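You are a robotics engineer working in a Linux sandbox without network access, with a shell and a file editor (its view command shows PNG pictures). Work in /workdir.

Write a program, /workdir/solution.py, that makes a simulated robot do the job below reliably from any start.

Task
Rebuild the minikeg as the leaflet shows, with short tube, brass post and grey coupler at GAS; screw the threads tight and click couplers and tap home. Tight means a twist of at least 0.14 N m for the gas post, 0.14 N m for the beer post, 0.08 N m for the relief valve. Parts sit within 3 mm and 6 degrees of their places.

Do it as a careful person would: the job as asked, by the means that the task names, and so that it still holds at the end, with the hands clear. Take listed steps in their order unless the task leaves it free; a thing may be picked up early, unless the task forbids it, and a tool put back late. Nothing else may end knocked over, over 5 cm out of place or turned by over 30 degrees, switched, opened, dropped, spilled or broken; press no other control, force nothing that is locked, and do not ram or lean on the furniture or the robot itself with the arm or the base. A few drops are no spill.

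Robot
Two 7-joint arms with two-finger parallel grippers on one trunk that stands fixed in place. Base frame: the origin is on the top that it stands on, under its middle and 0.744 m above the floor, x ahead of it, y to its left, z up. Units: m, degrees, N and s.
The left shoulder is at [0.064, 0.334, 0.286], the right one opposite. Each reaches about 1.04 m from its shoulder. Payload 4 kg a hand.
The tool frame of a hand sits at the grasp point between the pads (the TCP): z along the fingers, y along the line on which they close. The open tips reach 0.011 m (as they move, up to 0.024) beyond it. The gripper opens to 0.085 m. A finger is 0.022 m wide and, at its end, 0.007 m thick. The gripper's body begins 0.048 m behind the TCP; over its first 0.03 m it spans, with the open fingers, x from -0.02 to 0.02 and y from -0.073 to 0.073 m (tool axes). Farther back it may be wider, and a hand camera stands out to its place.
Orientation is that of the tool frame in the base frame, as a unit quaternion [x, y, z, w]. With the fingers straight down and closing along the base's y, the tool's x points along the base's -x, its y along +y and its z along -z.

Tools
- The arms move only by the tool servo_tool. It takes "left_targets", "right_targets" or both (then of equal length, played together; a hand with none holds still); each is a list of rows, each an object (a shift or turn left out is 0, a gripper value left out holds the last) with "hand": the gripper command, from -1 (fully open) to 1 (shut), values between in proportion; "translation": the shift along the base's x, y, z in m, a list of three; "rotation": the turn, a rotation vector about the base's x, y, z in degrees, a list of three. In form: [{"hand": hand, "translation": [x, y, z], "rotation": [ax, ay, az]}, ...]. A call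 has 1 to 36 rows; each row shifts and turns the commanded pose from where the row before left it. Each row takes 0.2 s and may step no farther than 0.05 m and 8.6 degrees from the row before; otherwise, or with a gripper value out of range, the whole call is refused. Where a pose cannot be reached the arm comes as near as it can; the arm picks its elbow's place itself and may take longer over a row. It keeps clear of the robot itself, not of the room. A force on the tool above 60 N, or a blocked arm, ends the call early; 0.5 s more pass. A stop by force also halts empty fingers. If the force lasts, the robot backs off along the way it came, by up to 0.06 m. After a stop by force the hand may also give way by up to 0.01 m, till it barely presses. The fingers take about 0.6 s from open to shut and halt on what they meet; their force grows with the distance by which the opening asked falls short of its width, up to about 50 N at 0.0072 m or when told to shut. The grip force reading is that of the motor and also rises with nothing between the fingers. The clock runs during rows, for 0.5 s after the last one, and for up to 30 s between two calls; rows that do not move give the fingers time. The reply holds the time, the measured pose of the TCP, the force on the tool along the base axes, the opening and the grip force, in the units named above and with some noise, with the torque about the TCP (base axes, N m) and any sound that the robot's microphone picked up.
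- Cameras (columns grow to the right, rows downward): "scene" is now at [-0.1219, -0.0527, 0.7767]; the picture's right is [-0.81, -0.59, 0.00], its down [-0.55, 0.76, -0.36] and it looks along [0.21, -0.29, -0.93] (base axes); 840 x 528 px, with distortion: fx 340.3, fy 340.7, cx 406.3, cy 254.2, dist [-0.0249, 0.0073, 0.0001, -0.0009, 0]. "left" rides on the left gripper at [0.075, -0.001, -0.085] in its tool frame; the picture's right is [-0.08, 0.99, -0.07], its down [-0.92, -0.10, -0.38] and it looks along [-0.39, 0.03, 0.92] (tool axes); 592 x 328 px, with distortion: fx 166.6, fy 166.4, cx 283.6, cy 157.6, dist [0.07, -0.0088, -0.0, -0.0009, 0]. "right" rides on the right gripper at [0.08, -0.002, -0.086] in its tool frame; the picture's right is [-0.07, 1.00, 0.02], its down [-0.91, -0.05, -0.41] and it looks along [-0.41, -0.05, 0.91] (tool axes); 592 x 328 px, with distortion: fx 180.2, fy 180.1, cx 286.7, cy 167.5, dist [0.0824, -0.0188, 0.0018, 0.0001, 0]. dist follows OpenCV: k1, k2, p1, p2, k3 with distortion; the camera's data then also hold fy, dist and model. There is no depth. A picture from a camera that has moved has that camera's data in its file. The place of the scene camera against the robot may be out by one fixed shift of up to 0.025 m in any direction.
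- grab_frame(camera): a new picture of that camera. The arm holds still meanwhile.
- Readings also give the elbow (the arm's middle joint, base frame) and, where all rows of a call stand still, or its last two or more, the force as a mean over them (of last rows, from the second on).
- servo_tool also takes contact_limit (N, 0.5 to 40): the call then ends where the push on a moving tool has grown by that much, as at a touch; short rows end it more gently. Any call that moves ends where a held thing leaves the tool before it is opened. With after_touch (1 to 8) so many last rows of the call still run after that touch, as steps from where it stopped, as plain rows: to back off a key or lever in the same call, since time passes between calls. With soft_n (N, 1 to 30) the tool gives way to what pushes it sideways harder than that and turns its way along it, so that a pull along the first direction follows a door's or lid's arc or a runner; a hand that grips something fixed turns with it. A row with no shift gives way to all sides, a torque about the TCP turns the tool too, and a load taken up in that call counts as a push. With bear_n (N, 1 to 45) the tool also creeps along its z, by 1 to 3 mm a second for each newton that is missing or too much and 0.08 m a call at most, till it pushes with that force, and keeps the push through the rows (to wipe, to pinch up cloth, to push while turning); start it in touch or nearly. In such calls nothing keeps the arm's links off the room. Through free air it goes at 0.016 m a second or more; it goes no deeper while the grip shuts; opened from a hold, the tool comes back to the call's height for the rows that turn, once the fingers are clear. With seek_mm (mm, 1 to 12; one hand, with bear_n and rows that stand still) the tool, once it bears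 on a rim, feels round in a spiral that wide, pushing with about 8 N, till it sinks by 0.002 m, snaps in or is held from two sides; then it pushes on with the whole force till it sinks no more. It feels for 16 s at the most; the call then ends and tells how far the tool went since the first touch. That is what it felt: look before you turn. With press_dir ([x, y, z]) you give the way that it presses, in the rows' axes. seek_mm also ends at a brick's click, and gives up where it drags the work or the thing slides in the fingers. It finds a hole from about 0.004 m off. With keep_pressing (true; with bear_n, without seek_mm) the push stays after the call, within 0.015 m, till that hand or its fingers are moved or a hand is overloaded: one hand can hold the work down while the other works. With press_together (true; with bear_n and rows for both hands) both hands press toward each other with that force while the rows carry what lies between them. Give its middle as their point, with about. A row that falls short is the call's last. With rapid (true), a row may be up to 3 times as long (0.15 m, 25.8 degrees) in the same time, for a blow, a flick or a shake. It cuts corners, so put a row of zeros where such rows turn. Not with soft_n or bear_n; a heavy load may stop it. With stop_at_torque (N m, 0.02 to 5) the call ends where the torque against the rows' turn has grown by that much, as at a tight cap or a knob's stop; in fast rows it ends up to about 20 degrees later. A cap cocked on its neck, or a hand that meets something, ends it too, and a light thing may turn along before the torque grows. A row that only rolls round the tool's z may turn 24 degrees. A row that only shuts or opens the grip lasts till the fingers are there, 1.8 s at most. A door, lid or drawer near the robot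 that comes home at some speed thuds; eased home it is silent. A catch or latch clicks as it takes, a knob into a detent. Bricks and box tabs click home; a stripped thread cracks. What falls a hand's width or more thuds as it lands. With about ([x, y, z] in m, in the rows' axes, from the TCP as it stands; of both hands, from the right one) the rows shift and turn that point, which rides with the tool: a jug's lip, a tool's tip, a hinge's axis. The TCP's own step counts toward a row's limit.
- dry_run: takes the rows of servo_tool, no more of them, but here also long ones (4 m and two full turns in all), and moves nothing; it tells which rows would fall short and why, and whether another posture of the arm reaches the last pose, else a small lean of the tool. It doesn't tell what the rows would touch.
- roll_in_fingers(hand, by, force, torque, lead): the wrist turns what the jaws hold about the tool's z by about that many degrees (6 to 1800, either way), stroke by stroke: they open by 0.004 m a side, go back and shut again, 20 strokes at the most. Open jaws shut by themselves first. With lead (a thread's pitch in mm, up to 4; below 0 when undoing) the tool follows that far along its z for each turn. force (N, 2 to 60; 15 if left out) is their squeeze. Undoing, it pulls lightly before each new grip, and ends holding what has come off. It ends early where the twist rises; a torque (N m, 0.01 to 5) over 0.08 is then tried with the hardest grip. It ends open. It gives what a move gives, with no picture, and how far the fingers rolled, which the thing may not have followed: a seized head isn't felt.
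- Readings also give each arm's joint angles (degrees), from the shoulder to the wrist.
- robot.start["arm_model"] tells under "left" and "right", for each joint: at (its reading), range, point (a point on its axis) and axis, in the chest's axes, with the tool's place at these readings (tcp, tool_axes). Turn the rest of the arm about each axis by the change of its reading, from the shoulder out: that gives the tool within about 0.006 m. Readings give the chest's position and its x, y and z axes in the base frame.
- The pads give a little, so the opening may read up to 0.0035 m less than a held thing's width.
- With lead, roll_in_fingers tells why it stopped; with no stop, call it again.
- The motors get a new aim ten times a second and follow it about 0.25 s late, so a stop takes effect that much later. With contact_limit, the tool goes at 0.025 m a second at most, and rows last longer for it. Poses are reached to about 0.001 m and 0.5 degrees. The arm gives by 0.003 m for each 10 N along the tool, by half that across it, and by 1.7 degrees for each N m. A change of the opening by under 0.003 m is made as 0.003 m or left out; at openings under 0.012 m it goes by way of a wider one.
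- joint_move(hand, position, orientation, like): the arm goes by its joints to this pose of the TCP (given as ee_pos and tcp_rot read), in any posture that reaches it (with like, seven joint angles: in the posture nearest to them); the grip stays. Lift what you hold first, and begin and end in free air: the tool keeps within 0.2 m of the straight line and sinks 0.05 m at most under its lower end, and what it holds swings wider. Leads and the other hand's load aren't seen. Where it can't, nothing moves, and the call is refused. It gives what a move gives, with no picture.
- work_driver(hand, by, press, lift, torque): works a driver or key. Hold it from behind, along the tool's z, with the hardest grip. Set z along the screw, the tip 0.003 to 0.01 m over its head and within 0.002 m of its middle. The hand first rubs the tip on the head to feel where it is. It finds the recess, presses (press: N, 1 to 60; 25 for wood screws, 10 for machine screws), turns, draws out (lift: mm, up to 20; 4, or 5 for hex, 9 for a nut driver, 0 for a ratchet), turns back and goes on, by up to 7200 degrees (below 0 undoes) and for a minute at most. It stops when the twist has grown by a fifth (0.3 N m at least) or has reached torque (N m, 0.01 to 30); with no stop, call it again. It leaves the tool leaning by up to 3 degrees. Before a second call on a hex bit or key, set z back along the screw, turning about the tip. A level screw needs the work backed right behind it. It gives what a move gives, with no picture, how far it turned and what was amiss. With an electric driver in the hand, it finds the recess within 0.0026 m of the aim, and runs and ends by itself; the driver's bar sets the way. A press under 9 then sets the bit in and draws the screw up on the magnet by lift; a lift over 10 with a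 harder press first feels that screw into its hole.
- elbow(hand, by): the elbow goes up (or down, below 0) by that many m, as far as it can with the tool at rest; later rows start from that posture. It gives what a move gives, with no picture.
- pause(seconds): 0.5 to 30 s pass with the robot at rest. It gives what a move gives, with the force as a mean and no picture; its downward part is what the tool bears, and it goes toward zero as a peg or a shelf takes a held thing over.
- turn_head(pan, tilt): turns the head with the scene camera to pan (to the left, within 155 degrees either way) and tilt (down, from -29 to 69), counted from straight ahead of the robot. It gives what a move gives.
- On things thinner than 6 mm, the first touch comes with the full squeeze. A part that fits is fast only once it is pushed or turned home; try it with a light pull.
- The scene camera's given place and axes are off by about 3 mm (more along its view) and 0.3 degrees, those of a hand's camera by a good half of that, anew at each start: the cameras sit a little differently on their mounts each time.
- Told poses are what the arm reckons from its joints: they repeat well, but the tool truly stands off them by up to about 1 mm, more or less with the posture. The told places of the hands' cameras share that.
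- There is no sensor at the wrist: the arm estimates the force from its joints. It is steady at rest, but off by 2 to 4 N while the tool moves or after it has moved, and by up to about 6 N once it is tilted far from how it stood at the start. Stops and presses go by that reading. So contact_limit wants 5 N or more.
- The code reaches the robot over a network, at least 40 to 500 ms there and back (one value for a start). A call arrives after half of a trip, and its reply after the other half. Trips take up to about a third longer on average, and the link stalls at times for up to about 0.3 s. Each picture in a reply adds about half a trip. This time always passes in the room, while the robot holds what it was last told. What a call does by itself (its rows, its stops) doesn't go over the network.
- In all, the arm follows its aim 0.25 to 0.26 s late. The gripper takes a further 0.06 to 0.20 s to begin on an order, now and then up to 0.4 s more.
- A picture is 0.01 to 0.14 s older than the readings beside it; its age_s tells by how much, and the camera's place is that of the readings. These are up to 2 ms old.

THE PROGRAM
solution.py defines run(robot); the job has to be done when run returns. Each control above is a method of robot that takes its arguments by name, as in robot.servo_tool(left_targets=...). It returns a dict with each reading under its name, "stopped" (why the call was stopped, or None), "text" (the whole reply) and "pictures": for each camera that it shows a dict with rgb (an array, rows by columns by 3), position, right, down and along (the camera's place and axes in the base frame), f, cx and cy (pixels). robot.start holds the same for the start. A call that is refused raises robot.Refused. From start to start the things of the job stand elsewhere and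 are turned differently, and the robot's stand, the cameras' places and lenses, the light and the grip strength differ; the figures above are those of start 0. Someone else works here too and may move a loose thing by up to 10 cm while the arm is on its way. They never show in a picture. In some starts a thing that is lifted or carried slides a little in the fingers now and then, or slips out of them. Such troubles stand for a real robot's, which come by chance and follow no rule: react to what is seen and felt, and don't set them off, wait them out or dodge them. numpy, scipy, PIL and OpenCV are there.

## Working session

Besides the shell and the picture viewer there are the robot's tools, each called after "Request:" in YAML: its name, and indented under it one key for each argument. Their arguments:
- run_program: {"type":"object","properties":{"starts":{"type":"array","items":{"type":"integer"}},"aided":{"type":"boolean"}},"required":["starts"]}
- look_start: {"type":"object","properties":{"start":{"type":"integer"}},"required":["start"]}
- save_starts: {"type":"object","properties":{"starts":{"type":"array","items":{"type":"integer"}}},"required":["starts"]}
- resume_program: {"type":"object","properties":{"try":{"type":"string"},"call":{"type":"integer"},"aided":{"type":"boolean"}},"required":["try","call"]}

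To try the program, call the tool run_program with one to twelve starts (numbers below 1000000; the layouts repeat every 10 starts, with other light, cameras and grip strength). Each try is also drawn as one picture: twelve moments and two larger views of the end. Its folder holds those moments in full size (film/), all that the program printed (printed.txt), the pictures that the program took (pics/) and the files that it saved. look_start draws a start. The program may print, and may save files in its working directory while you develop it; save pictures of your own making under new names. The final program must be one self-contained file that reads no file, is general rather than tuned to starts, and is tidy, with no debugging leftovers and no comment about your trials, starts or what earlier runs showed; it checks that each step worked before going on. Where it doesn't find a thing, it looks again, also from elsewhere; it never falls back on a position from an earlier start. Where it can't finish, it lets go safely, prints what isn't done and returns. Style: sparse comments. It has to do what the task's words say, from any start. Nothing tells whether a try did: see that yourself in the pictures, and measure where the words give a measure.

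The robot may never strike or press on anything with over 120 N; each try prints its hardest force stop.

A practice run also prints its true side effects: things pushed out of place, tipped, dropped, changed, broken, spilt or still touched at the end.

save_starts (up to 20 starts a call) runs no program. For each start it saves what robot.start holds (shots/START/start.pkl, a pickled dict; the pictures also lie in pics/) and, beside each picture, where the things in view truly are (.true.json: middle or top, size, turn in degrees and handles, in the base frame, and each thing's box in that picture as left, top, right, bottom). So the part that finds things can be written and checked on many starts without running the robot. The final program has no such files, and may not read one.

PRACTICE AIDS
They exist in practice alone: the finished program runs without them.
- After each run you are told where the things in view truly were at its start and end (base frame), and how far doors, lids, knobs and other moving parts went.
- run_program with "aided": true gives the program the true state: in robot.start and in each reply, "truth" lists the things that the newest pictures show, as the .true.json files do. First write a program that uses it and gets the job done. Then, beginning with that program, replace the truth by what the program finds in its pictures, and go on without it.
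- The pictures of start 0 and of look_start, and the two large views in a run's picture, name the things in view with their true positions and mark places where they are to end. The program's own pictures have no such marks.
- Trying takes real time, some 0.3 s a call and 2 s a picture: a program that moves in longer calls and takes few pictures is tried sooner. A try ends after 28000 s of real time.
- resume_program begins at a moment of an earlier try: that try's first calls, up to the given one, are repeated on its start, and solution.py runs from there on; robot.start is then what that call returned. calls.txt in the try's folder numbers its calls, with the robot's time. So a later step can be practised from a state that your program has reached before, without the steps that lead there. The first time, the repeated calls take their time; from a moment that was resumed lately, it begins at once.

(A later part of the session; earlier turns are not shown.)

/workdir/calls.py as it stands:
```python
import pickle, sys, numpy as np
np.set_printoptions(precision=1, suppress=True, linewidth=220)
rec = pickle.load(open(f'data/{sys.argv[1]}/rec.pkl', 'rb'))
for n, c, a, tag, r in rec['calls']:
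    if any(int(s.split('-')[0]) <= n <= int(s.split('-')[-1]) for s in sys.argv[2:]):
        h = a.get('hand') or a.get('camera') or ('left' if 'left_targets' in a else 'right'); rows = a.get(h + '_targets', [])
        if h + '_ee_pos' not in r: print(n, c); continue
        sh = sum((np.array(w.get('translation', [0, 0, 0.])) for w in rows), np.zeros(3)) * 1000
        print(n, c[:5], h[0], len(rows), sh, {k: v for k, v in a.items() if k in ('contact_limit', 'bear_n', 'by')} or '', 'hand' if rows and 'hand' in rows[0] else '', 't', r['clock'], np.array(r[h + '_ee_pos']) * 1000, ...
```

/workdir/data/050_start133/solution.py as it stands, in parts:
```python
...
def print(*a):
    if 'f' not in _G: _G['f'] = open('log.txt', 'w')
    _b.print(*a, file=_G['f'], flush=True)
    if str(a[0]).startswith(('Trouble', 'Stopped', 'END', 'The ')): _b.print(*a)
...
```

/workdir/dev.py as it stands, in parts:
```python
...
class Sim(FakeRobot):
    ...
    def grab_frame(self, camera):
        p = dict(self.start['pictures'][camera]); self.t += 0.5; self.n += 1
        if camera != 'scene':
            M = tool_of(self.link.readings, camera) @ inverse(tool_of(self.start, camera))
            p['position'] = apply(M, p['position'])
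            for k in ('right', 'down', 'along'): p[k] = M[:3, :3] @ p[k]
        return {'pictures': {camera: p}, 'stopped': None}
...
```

```bash
cd /workdir; for s in 42 44 40; do grep -A1 "twist" data/050_start$s/log.txt | sed 's/| stopped.*| sum/sum/' | cut -c1-150 | grep -v "^--"; done; grep roll_in runs/050_start44/calls.txt | tail -1; grep roll_in runs/050_start40/calls.txt | tail -1; cat > exp_stop.py <<'E'
import numpy as np
from scipy.spatial.transform import Rotation
def run(robot):
    S={'r':robot.start}
    h=min(('left','right'), key=lambda h: S['r'][h+'_ee_pos'][2])
    def servo(rows): S['r']=robot.servo_tool(**{h+'_targets':rows})
    def truth(): return {x['name']:x for c in ('scene',h) for x in robot.grab_frame(camera=c)['truth']}
    def hd():
        R=Rotation.from_quat(S['r'][h+'_tcp_rot']).as_matrix(); return np.degrees(np.arctan2(R[1,0],R[0,0]))
    for name,dz in (('beer post',0.007),('gas post',0.007),('relief valve',0.021)):
        servo([{'translation':[0,0,0.02]}]*3); T=truth()
        d=np.array(T[name]['centre'])+[0,0,dz+0.06]-S['r'][h+'_ee_pos']; a=(T[name]['yaw']-hd())%60-30
        servo([{'translation':(d/5).tolist(),'rotation':[0,0,a/5]}]*5); servo([{'translation':[0,0,-0.01]}]*6)
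        out=[T[name]['yaw']-T['party minikeg']['yaw']]; servo([{'hand':1}])
        for k in range(6):
            servo([{'rotation':[0,0,-2]}]); T=truth(); out.append((T[name]['yaw']-T['party minikeg']['yaw'], S['r'][h+'_ft_torque'][2]))
        print(name, *out); servo([{'hand':1-40/42.5}])
    servo([{'translation':[0,0,0.02]}]*3)
E
cp exp_stop.py solution.py
```

```text
      [296 roll_in_fingers] fingers rolled: 87.0 sum 1407.0 q7 -37 open 29.0 at [ 323.6 -289.4  176.7] F [ 0.5 -0.1 -0.3]
      sight_keg True [ 0.6 -0.  -0. ] [ 0.  0. -0.] 0.63 355
      [490 roll_in_fingers] fingers rolled: 80.0 sum 1400.0 q7 37 open 39.2 at [ 308.9 -354.   169. ] F [-2.  -1.   0.2]
      sight_keg True [ 0.   0.7 -0. ] [ 0.   0.  -0.9] 0.56 587
      [563 roll_in_fingers] fingers rolled: 80.0 sum 1400.0 q7 1 open 39.2 at [ 276.6 -241.4  170. ] F [2.2 1.5 1.1]
      sight_keg True [-0.8 -0.4 -0. ] [ 0.   0.  -1.3] 0.55 640
      [235 roll_in_fingers] fingers rolled: 81.0 sum 1401.0 q7 -80 open 29.2 at [ 257.7 -247.   176.6] F [-0.6 -0.9 -0.4]
      sight_keg True [-0.4  0.2 -0. ] [0.  0.  0.1] 0.76 445
      [408 roll_in_fingers] fingers rolled: 80.0 sum 1400.0 q7 -66 open 39.3 at [ 323.7 -240.9  169.9] F [-2.2 -1.3 -1. ]
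      sight_keg True [ 0.5  0.2 -0. ] [ 0.  0. -0.] 0.57 407
      [482 roll_in_fingers] fingers rolled: 80.0 sum 1400.0 q7 12 open 39.3 at [ 227.3 -305.9  174.8] F [-0.1 -2.  -0.2]
      sight_keg True [ 0.6 -1.1 -0. ] [ 0.   0.  -1.5] 0.60 596
      [273 roll_in_fingers] fingers rolled: 2.0 sum 1442.0 q7 -66 open 29.7 at [ 262.2 -299.5  179.2] F [ 0.2 -1.3  0.7]
      sight_keg True [ 0.9  0.5 -0. ] [0.  0.  0.1] 0.63 327
      [455 roll_in_fingers] fingers rolled: 80.0 sum 1400.0 q7 70 open 39.3 at [ 233.2 -359.2  170. ] F [-0.3 -1.5  0.2]
      sight_keg True [ 0.5 -0.5 -0. ] [0. 0. 0.] 0.62 573
      [552 roll_in_fingers] fingers rolled: 1.0 sum 1441.0 q7 -38 open 39.3 at [ 227.3 -242.1  166.1] F [-0.1 -0.5 -0.6]
      sight_keg True [ 1.8  1.2 -0. ] [ 0.   0.  -0.6] 0.58 594
494 1267.3 s roll_in_fingers
564 1411.8 s roll_in_fingers
```

```bash
cd /workdir && python3 calls.py 050_start40 269-273 548-552 | cut -c1-190; python3 - <<'E'
import pickle,glob,collections
for pat in ('0[34]*','050'):
    S=collections.Counter()
    for d in sorted(glob.glob(f'/workdir/data/{pat}_start*/rec.pkl')):
        R=pickle.load(open(d,'rb')); s=0
        for c in R.get('calls',[]):
            if c[1]=='roll_in_fingers':
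                s+=c[4].get('fingers rolled',0)
                if c[4]['stopped']: S[int(s)]+=1; s=0
    print(sorted(S.items()))
E
```

```text
269 roll_ l 0 [0. 0. 0.] {'by': 120}  t 676.8 [ 262.1 -299.7  178.3] F [-1.2  0.2  1.4] Tq [  9. -17. -14.] w 29.7  
270 servo l 16 [-0.  -0.2 -0.2]   t 680.8 [ 261.5 -299.7  178. ] F [-0.1 -0.2  2.1] Tq [ 2.  5. -4.] w 29.7  
271 roll_ l 0 [0. 0. 0.] {'by': 120}  t 689.1 [ 262.6 -299.5  177.3] F [-1.2 -0.9  2.4] Tq [ 15. -18.  -1.] w 29.7  
272 servo l 15 [-0.5 -0.4  0.8]   t 692.9 [ 262. -300.  179.] F [-0.3 -2.3  2.3] Tq [35.  1.  1.] w 29.7  
273 roll_ l 0 [0. 0. 0.] {'by': 120}  t 704.2 [ 262.2 -299.5  179.2] F [ 0.2 -1.3  0.7] Tq [25.  4.  4.] w 29.7  the twist at the wrist rose to the torque asked fo
548 roll_ r 0 [0. 0. 0.] {'by': 120}  t 1383.8 [ 230.  -241.   165.5] F [ 0.1 -0.5  0.4] Tq [  4.  -2. -23.] w 39.3  
549 servo r 15 [-3.4 -2.3  0.6]   t 1387.6 [ 227.5 -243.6  165.9] F [ 0.6 -0.7 -0.4] Tq [  5.  13. -14.] w 39.3  
550 roll_ r 0 [0. 0. 0.] {'by': 120}  t 1395.9 [ 229.  -241.6  165.7] F [ 0.1 -0.4  0. ] Tq [ -5.   2. -26.] w 39.3  
551 servo r 16 [-2.4 -1.7  0.4]   t 1399.8 [ 227.4 -244.1  165.1] F [ 0.  -0.6  1. ] Tq [  2.   3. -15.] w 39.3  
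552 roll_ r 0 [0. 0. 0.] {'by': 120}  t 1411.8 [ 227.3 -242.1  166.1] F [-0.1 -0.5 -0.6] Tq [ -2.  -7. -19.] w 39.3  the twist at the wrist rose to the torque asked fo
[(1392, 1), (1407, 42), (1408, 28), (1421, 1), (1442, 1)]
[(1400, 10), (1401, 1), (1407, 4), (1441, 2), (1442, 1)]
```

Request:
resume_program:
  try: "050_start44"
  call: 494
  aided: true

```text
start 44: the program ran to its end; ended at 1329 s after 76 calls; force stops 0; side effects: none; picture: runs/051_start44/film.png
truly, at the start (base frame, m): party minikeg middle [0.276, -0.274, 0.073], turned -146.0 degrees; short dip tube middle [0.043, -0.439, 0.018], turned 72.0 degrees; poppet middle [0.407, -0.655, 0.016], turned 46.0 degrees; long dip tube middle [0.223, -0.08, 0.063], turned -140.0 degrees; poppet middle [0.214, -0.019, 0.049], turned -127.0 degrees; gas post middle [0.334, -0.049, 0.009], turned 22.0 degrees; gas coupler middle [0.288, -0.459, 0.009], turned -175.0 degrees; beer post middle [0.403, -0.465, 0.009], turned -64.0 degrees; beer coupler middle [0.182, 0.114, 0.011], turned 117.0 degrees; relief valve middle [0.441, -0.543, 0.006], turned -101.0 degrees; keg tap middle [0.225, 0.045, 0.057], turned 99.0 degrees; low oak block middle [0.212, -0.61, 0.006], turned 147.0 degrees
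truly, at the end (base frame, m): party minikeg middle [0.277, -0.274, 0.073], turned -150.0 degrees; poppet middle [0.226, -0.303, 0.165], turned 140.0 degrees; long dip tube middle [0.226, -0.303, 0.088], turned -158.0 degrees; poppet middle [0.326, -0.245, 0.165], turned -137.0 degrees; gas post middle [0.327, -0.245, 0.163], turned 30.0 degrees; gas coupler middle [0.288, -0.459, 0.009], turned -175.0 degrees; beer post middle [0.226, -0.303, 0.163], turned 105.0 degrees; beer coupler middle [0.182, 0.114, 0.011], turned 117.0 degrees; relief valve middle [0.261, -0.247, 0.155], turned -53.0 degrees; keg tap middle [0.225, 0.045, 0.057], turned 99.0 degrees; high oak block middle [0.214, -0.019, 0.016], turned 99.0 degrees; low oak block middle [0.212, -0.61, 0.006], turned 147.0 degrees
beer post 256.0 (255.0, 0.23) (255.0, 0.76) (255.0, 0.84) (254.0, 0.87) (254.0, 0.97) (254.0, 0.81)
gas post 180.0 (179.0, 0.42) (179.0, 1.04) (179.0, 1.08) (180.0, 0.87) (180.0, 1.06) (180.0, 0.89)
relief valve 99.0 (98.0, 0.1) (97.0, 0.47) (97.0, 0.58) (97.0, 0.47) (97.0, 0.38) (97.0, 0.43)
```

Request:
resume_program:
  try: "050_start40"
  call: 564
  aided: true

```text
start 40: the program ran to its end; ended at 1471 s after 76 calls; force stops 0; side effects: none; picture: runs/052_start40/film.png
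truly, at the start (base frame, m): party minikeg middle [0.229, -0.302, 0.074], turned 93.0 degrees; short dip tube middle [0.399, -0.039, 0.018], turned 142.0 degrees; poppet middle [0.22, -0.729, 0.017], turned -68.0 degrees; long dip tube middle [0.104, -0.127, 0.064], turned 119.0 degrees; poppet middle [0.143, -0.079, 0.05], turned -162.0 degrees; gas post middle [0.285, -0.021, 0.009], turned 136.0 degrees; gas coupler middle [0.333, -0.595, 0.009], turned -132.0 degrees; beer post middle [0.362, -0.512, 0.009], turned 157.0 degrees; beer coupler middle [0.286, -0.472, 0.012], turned 132.0 degrees; relief valve middle [0.358, -0.386, 0.006], turned -67.0 degrees; keg tap middle [0.198, -0.043, 0.058], turned 51.0 degrees; high oak block middle [0.143, -0.079, 0.016], turned 51.0 degrees; low oak block middle [0.177, -0.631, 0.006], turned 54.0 degrees
truly, at the end (base frame, m): party minikeg middle [0.231, -0.301, 0.074], turned 92.0 degrees; short dip tube middle [0.234, -0.358, 0.13], turned 122.0 degrees; poppet middle [0.234, -0.358, 0.166], turned 167.0 degrees; gas post middle [0.233, -0.359, 0.163], turned -28.0 degrees; gas coupler middle [0.333, -0.595, 0.009], turned -132.0 degrees; beer post middle [0.229, -0.243, 0.163], turned 77.0 degrees; beer coupler middle [0.286, -0.472, 0.012], turned 132.0 degrees; relief valve middle [0.263, -0.299, 0.156], turned -58.0 degrees; keg tap middle [0.198, -0.043, 0.058], turned 51.0 degrees; high oak block middle [0.143, -0.079, 0.016], turned 51.0 degrees; low oak block middle [0.177, -0.631, 0.006], turned 54.0 degrees
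beer post -15.0 (-15.0, 0.37) (-14.0, 0.71) (-14.0, 0.76) (-14.0, 0.65) (-14.0, 0.59) (-14.0, 0.55)
gas post -120.0 (-120.0, 0.62) (-120.0, 0.71) (-120.0, 0.77) (-120.0, 0.66) (-120.0, 0.57) (-120.0, 0.55)
relief valve -149.0 (-150.0, -0.04) (-151.0, 0.17) (-151.0, 0.17) (-151.0, 0.23) (-151.0, 0.24) (-151.0, 0.27)
```

```bash
cd /workdir && cat mk.sh && ./mk.sh && cp -r src src_053 && wc -l solution.py src/*.py && python3 -c "import ast;ast.parse(open('solution.py').read())" && ls
```

```text
#!/bin/bash
cd /workdir; cat src/[1-9][0-9]_*.py "$@" > solution.py; python3 -m py_compile solution.py && wc -l solution.py
2440 solution.py
  2440 solution.py
   168 src/10_geometry.py
    92 src/20_parts.py
   218 src/30_vision.py
   462 src/40_motion.py
   265 src/50_scene.py
    96 src/55_match.py
   172 src/56_room.py
   368 src/60_survey.py
   306 src/70_handling.py
   275 src/80_assembly.py
    18 src/90_run.py
    67 src/base0.py
    88 src/drop.py
    12 src/e1.py
    26 src/e2.py
    27 src/e3.py
    39 src/e4.py
    26 src/e5.py
    31 src/fault.py
    51 src/kin0.py
   113 src/log.py
    31 src/rec.py
    29 src/twist.py
   104 src/x0.py
    23 src/x1.py
    20 src/x2.py
  5567 total
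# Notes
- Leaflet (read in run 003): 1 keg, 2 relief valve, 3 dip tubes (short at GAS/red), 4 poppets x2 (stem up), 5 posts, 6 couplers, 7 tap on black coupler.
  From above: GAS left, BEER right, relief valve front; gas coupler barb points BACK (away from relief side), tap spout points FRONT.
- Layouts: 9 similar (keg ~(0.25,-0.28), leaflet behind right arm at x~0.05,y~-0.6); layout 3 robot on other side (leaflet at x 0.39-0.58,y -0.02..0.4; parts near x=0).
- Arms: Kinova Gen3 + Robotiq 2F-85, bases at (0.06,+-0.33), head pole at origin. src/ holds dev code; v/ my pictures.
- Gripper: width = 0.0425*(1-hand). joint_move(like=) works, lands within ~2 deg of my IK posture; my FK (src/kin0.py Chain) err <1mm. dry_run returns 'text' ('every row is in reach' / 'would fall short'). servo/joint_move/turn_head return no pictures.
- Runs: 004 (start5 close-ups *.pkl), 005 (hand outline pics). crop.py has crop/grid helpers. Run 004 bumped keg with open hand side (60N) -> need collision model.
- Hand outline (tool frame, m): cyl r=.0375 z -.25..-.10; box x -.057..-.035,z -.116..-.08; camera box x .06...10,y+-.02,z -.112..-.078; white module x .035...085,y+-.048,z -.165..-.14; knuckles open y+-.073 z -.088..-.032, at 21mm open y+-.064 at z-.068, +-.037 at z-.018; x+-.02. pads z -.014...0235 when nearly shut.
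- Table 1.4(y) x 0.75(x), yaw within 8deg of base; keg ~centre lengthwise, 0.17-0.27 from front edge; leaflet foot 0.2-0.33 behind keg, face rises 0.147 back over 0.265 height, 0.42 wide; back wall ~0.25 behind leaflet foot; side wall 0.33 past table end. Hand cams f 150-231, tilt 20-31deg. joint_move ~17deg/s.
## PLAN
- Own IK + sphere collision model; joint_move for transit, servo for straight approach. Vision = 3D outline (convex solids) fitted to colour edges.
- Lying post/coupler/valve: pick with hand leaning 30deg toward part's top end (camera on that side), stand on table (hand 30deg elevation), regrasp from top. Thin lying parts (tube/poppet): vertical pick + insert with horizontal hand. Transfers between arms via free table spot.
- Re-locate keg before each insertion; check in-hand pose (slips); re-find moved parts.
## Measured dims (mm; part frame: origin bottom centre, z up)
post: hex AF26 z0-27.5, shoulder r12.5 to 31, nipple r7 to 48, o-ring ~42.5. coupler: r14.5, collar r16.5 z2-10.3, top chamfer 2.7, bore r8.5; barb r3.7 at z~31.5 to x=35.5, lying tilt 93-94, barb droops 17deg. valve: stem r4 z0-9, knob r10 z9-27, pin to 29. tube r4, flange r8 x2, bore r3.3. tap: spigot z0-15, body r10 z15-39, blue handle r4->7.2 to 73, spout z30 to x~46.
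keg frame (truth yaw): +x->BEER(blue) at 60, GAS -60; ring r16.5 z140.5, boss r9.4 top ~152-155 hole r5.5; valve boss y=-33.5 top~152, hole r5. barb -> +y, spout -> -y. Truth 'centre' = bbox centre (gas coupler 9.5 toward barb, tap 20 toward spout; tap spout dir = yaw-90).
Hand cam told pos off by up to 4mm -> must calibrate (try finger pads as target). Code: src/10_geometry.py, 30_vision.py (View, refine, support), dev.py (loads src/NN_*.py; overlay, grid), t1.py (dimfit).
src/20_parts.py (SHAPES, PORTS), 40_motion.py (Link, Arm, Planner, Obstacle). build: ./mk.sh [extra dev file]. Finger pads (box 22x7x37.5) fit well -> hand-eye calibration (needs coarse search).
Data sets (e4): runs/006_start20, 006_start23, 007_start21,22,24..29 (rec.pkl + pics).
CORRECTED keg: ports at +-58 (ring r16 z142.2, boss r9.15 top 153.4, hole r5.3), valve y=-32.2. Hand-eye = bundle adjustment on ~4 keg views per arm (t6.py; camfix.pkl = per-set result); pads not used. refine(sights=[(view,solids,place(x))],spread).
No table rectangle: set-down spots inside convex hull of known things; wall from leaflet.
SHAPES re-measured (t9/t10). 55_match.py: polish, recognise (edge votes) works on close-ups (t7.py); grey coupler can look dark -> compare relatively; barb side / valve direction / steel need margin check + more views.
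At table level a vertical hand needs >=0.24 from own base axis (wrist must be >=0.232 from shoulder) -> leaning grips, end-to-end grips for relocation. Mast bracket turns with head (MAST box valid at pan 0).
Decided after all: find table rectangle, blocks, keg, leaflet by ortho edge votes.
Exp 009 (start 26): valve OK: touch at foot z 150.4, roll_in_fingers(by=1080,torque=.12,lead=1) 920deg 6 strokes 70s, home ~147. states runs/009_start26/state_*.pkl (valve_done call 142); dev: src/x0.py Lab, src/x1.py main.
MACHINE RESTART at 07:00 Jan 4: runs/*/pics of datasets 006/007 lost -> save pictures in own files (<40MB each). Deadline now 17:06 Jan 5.
Exp 010: tubes (flange grip, drop 5mm) and poppets (stem grip) went in fine; tube middles keg z 134 / 93, poppet middle 170 (foot ~149, touch force at 148.6). Replay on resume is NOT exact (valve was lost in replay).
Exp 011: posts touch at foot 149; roll_in_fingers has ~60 s limit -> stopped None means NOT tight, call again. state runs/011_start26/'state_beer post_in.pkl' call 425.
__pycache__
calls.py
camfix.pkl
crop.py
data
dev.py
e.py
ed.py
exp_stop.py
final_040.py
fits.pkl
fits0.pkl
fits1.pkl
headfix.pkl
lying.pkl
lying_sets.pkl
mk.sh
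o0.txt
o1.txt
o2.txt
p1.py
pics
runs
shots
slides.py
slips.py
solution.py
src
src_019
src_024
src_025
src_026
src_027
src_028
src_029
src_031
src_038
src_040
src_045
src_053
start0
sunk.pkl
t1.py
t10.py
t11.py
t12.py
t13.py
t14.py
t15.py
t16.py
t17.py
t18.py
t19.py
t2.py
t20.py
t21.py
t22.py
t23.py
t24.py
t25.py
t26.py
t27.py
t28.py
t29.py
t3.py
t30.py
t31.py
t32.py
t33.py
t34.py
t35.py
t36.py
t37.py
t38.py
t39.py
t4.py
t40.py
t41.py
t42.pkl
t42.py
t43.py
t44.py
t45.py
t46.py
t47.py
t48.py
t49.py
t5.py
t50.py
t51.py
t52.py
t53.py
t54.py
t55.py
t56.py
t57.py
t58.py
t59.py
t6.py
t60.py
t61.py
t62.py
t63.py
t63a.py
t63b.py
t63c.py
t63d.py
t64.py
t65.py
t66.py
t67.py
t68.py
t7.py
t70.py
t8.py
t9.py
track.py
tubes.pkl
v
```

```bash
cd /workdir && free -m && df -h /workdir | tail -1
```

```text
               total        used        free      shared  buff/cache   available
Mem:            3984         444        3203          13         631        3539
Swap:              0           0           0
/dev/vda        252G   16G   66G  20% /
```

Request:
run_program:
  starts: [140,141,142,143,144,145]

```text
start 140: the program ran to its end; ended at 1767 s after 762 calls; force stops 0; side effects: none; picture: runs/053_start140/film.png
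truly, at the start (base frame, m): party minikeg middle [0.229, -0.302, 0.074], turned 93.0 degrees; short dip tube middle [0.399, -0.039, 0.018], turned 142.0 degrees; poppet middle [0.22, -0.729, 0.017], turned -68.0 degrees; long dip tube middle [0.104, -0.127, 0.064], turned 119.0 degrees; poppet middle [0.143, -0.079, 0.05], turned -162.0 degrees; gas post middle [0.285, -0.021, 0.009], turned 136.0 degrees; gas coupler middle [0.333, -0.595, 0.009], turned -132.0 degrees; beer post middle [0.362, -0.512, 0.009], turned 157.0 degrees; beer coupler middle [0.286, -0.472, 0.012], turned 132.0 degrees; relief valve middle [0.359, -0.386, 0.006], turned -67.0 degrees; keg tap middle [0.198, -0.043, 0.058], turned 51.0 degrees; low oak block middle [0.177, -0.631, 0.006], turned 54.0 degrees
truly, at the end (base frame, m): party minikeg middle [0.229, -0.302, 0.074], turned 91.0 degrees; short dip tube middle [0.229, -0.359, 0.13], turned 82.0 degrees; long dip tube middle [0.228, -0.243, 0.089], turned 82.0 degrees; poppet middle [0.229, -0.359, 0.166], turned 40.0 degrees; gas post middle [0.229, -0.36, 0.163], turned -14.0 degrees; gas coupler middle [0.219, -0.36, 0.19], turned 91.0 degrees; beer post middle [0.228, -0.244, 0.163], turned -104.0 degrees; beer coupler middle [0.228, -0.244, 0.19], turned 169.0 degrees; relief valve middle [0.261, -0.301, 0.156], turned 11.0 degrees; keg tap middle [0.248, -0.243, 0.233], turned 90.0 degrees; low oak block middle [0.177, -0.631, 0.006], turned 54.0 degrees; leaflet middle [-0.113, -0.64, 0.129], turned 85.0 degrees

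start 141: the program ran to its end; ended at 1537 s after 750 calls; force stops 0; side effects: none; picture: runs/053_start141/film.png
truly, at the start (base frame, m): party minikeg middle [0.305, -0.256, 0.07], turned -64.0 degrees; short dip tube middle [0.271, -0.548, 0.014], turned 42.0 degrees; poppet middle [0.346, -0.613, 0.013], turned -1.0 degrees; long dip tube middle [0.187, 0.004, 0.06], turned 29.0 degrees; poppet middle [0.224, 0.054, 0.046], turned -93.0 degrees; gas post middle [0.317, -0.086, 0.005], turned -164.0 degrees; gas coupler middle [0.229, -0.516, 0.005], turned -96.0 degrees; beer post middle [0.333, -0.511, 0.005], turned 151.0 degrees; beer coupler middle [0.409, -0.007, 0.008], turned -40.0 degrees; relief valve middle [0.111, -0.401, 0.002], turned 177.0 degrees; keg tap middle [0.277, 0.092, 0.054], turned 54.0 degrees; low oak block middle [0.123, -0.575, 0.002], turned 122.0 degrees; high oak block middle [0.224, 0.054, 0.012], turned 54.0 degrees
truly, at the end (base frame, m): party minikeg middle [0.304, -0.255, 0.07], turned -64.0 degrees; gas post middle [0.279, -0.203, 0.159], turned 56.0 degrees; gas coupler middle [0.288, -0.199, 0.186], turned -63.0 degrees; beer post middle [0.33, -0.307, 0.159], turned 131.0 degrees; beer coupler middle [0.33, -0.307, 0.186], turned -14.0 degrees; relief valve middle [0.276, -0.269, 0.152], turned 99.0 degrees; keg tap middle [0.312, -0.316, 0.229], turned -65.0 degrees; low oak block middle [0.123, -0.575, 0.002], turned 122.0 degrees

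start 142: the program ran to its end; ended at 1526 s after 750 calls; force stops 0; side effects: none; picture: runs/053_start142/film.png
truly, at the start (base frame, m): party minikeg middle [0.292, -0.299, 0.073], turned 107.0 degrees; short dip tube middle [0.278, -0.547, 0.018], turned -153.0 degrees; poppet middle [0.222, -0.738, 0.016], turned -128.0 degrees; long dip tube middle [0.192, -0.117, 0.063], turned 99.0 degrees; poppet middle [0.162, -0.062, 0.049], turned -154.0 degrees; gas post middle [0.308, -0.474, 0.009], turned 142.0 degrees; gas coupler middle [0.354, -0.558, 0.008], turned -134.0 degrees; beer post middle [0.311, -0.028, 0.009], turned -65.0 degrees; beer coupler middle [0.303, 0.054, 0.011], turned 33.0 degrees; keg tap middle [0.15, 0.002, 0.057], turned 119.0 degrees; low oak block middle [0.148, -0.623, 0.026], turned 59.0 degrees
truly, at the end (base frame, m): party minikeg middle [0.295, -0.297, 0.073], turned 102.0 degrees; poppet middle [0.282, -0.24, 0.165], turned -127.0 degrees; poppet middle [0.306, -0.353, 0.165], turned 178.0 degrees; gas post middle [0.307, -0.353, 0.163], turned 150.0 degrees; gas coupler middle [0.298, -0.355, 0.19], turned 103.0 degrees; beer post middle [0.283, -0.24, 0.163], turned -76.0 degrees; beer coupler middle [0.283, -0.24, 0.19], turned -104.0 degrees; relief valve middle [0.326, -0.29, 0.155], turned 76.0 degrees; keg tap middle [0.302, -0.236, 0.232], turned 102.0 degrees; low oak block middle [0.148, -0.623, 0.026], turned 59.0 degrees; leaflet middle [-0.075, -0.602, 0.128], turned 94.0 degrees

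start 143: the program ran to its end; ended at 1730 s after 827 calls; force stops 0; side effects: none; picture: runs/053_start143/film.png
truly, at the start (base frame, m): party minikeg middle [0.22, -0.076, 0.077], turned -103.0 degrees; short dip tube middle [0.138, 0.267, 0.021], turned -143.0 degrees; poppet middle [0.162, 0.225, 0.005], turned 93.0 degrees; long dip tube middle [0.221, -0.327, 0.067], turned -170.0 degrees; poppet middle [0.251, -0.381, 0.053], turned 23.0 degrees; gas post middle [0.034, 0.098, 0.012], turned -1.0 degrees; gas coupler middle [0.012, 0.212, 0.012], turned -31.0 degrees; beer post middle [0.007, -0.158, 0.012], turned -6.0 degrees; beer coupler middle [0.133, -0.262, 0.015], turned -6.0 degrees; relief valve middle [0.189, 0.086, 0.009], turned -126.0 degrees; keg tap middle [0.263, -0.445, 0.061], turned -61.0 degrees; leaflet middle [0.487, 0.192, 0.132], turned -90.0 degrees; high oak block middle [0.251, -0.381, 0.019], turned -61.0 degrees
truly, at the end (base frame, m): party minikeg middle [0.219, -0.076, 0.077], turned -103.0 degrees; gas post middle [0.232, -0.019, 0.166], turned 152.0 degrees; gas coupler middle [0.242, -0.022, 0.194], turned -104.0 degrees; beer post middle [0.206, -0.132, 0.166], turned -13.0 degrees; beer coupler middle [0.206, -0.132, 0.194], turned 40.0 degrees; relief valve middle [0.188, -0.069, 0.159], turned -175.0 degrees; keg tap middle [0.186, -0.128, 0.236], turned -103.0 degrees; high oak block middle [0.251, -0.381, 0.019], turned -61.0 degrees

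start 144: the program ran to its end; ended at 1577 s after 716 calls; force stops 0; side effects: none; picture: runs/053_start144/film.png
truly, at the start (base frame, m): party minikeg middle [0.276, -0.274, 0.073], turned -146.0 degrees; short dip tube middle [0.043, -0.439, 0.018], turned 72.0 degrees; poppet middle [0.407, -0.655, 0.016], turned 46.0 degrees; long dip tube middle [0.224, -0.08, 0.063], turned -140.0 degrees; poppet middle [0.214, -0.019, 0.049], turned -127.0 degrees; gas post middle [0.334, -0.049, 0.009], turned 22.0 degrees; gas coupler middle [0.288, -0.459, 0.009], turned -175.0 degrees; beer post middle [0.403, -0.465, 0.009], turned -64.0 degrees; beer coupler middle [0.182, 0.114, 0.011], turned 117.0 degrees; relief valve middle [0.441, -0.543, 0.006], turned -101.0 degrees; keg tap middle [0.225, 0.045, 0.057], turned 99.0 degrees; low oak block middle [0.212, -0.61, 0.006], turned 147.0 degrees; high oak block middle [0.214, -0.019, 0.016], turned 99.0 degrees
truly, at the end (base frame, m): party minikeg middle [0.275, -0.273, 0.073], turned -146.0 degrees; gas post middle [0.323, -0.241, 0.163], turned 49.0 degrees; gas coupler middle [0.329, -0.249, 0.19], turned -146.0 degrees; beer post middle [0.227, -0.306, 0.163], turned 124.0 degrees; beer coupler middle [0.227, -0.306, 0.19], turned -64.0 degrees; relief valve middle [0.258, -0.247, 0.155], turned -47.0 degrees; keg tap middle [0.216, -0.289, 0.233], turned -146.0 degrees; low oak block middle [0.212, -0.61, 0.006], turned 147.0 degrees; leaflet middle [-0.03, -0.689, 0.128], turned 87.0 degrees

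start 145: the program ran to its end; ended at 1521 s after 715 calls; force stops 0; side effects: none; picture: runs/053_start145/film.png
truly, at the start (base frame, m): party minikeg middle [0.219, -0.206, 0.076], turned 87.0 degrees; short dip tube middle [0.299, -0.376, 0.02], turned 5.0 degrees; poppet middle [0.181, -0.62, 0.018], turned -155.0 degrees; long dip tube middle [0.171, 0.007, 0.065], turned 41.0 degrees; poppet middle [0.198, 0.063, 0.051], turned 38.0 degrees; gas post middle [0.364, 0.074, 0.011], turned 61.0 degrees; gas coupler middle [0.364, -0.454, 0.011], turned -118.0 degrees; beer post middle [0.385, -0.076, 0.011], turned 95.0 degrees; beer coupler middle [0.397, -0.319, 0.014], turned -111.0 degrees; relief valve middle [0.243, -0.364, 0.008], turned 58.0 degrees; keg tap middle [0.242, 0.111, 0.059], turned 65.0 degrees; low oak block middle [0.096, -0.485, 0.008], turned 41.0 degrees
truly, at the end (base frame, m): party minikeg middle [0.22, -0.206, 0.076], turned 87.0 degrees; poppet middle [0.224, -0.147, 0.167], turned -94.0 degrees; poppet middle [0.217, -0.264, 0.167], turned -51.0 degrees; gas post middle [0.217, -0.264, 0.165], turned -33.0 degrees; gas coupler middle [0.207, -0.263, 0.192], turned 87.0 degrees; beer post middle [0.224, -0.148, 0.165], turned 56.0 degrees; beer coupler middle [0.224, -0.148, 0.192], turned -12.0 degrees; relief valve middle [0.252, -0.208, 0.158], turned -6.0 degrees; keg tap middle [0.244, -0.149, 0.235], turned 86.0 degrees; low oak block middle [0.096, -0.485, 0.008], turned 41.0 degrees
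```

```bash
cd /workdir && for s in 140 141 142 143 144 145; do echo "== $s"; cat runs/053_start$s/printed.txt | head -30; mkdir -p data/053_start$s; cp runs/053_start$s/{printed.txt,calls.txt,film.png} data/053_start$s/ ; done; ls runs/053_start142; head -5 runs/053_start142/calls.txt
```

```text
== 140
== 141
== 142
== 143
== 144
== 145
calls.txt
film
film.png
pics
printed.txt
solution.py
1 2.6 s joint_move
2 5.0 s joint_move
3 7.3 s joint_move
4 9.1 s joint_move
5 10.8 s joint_move
```

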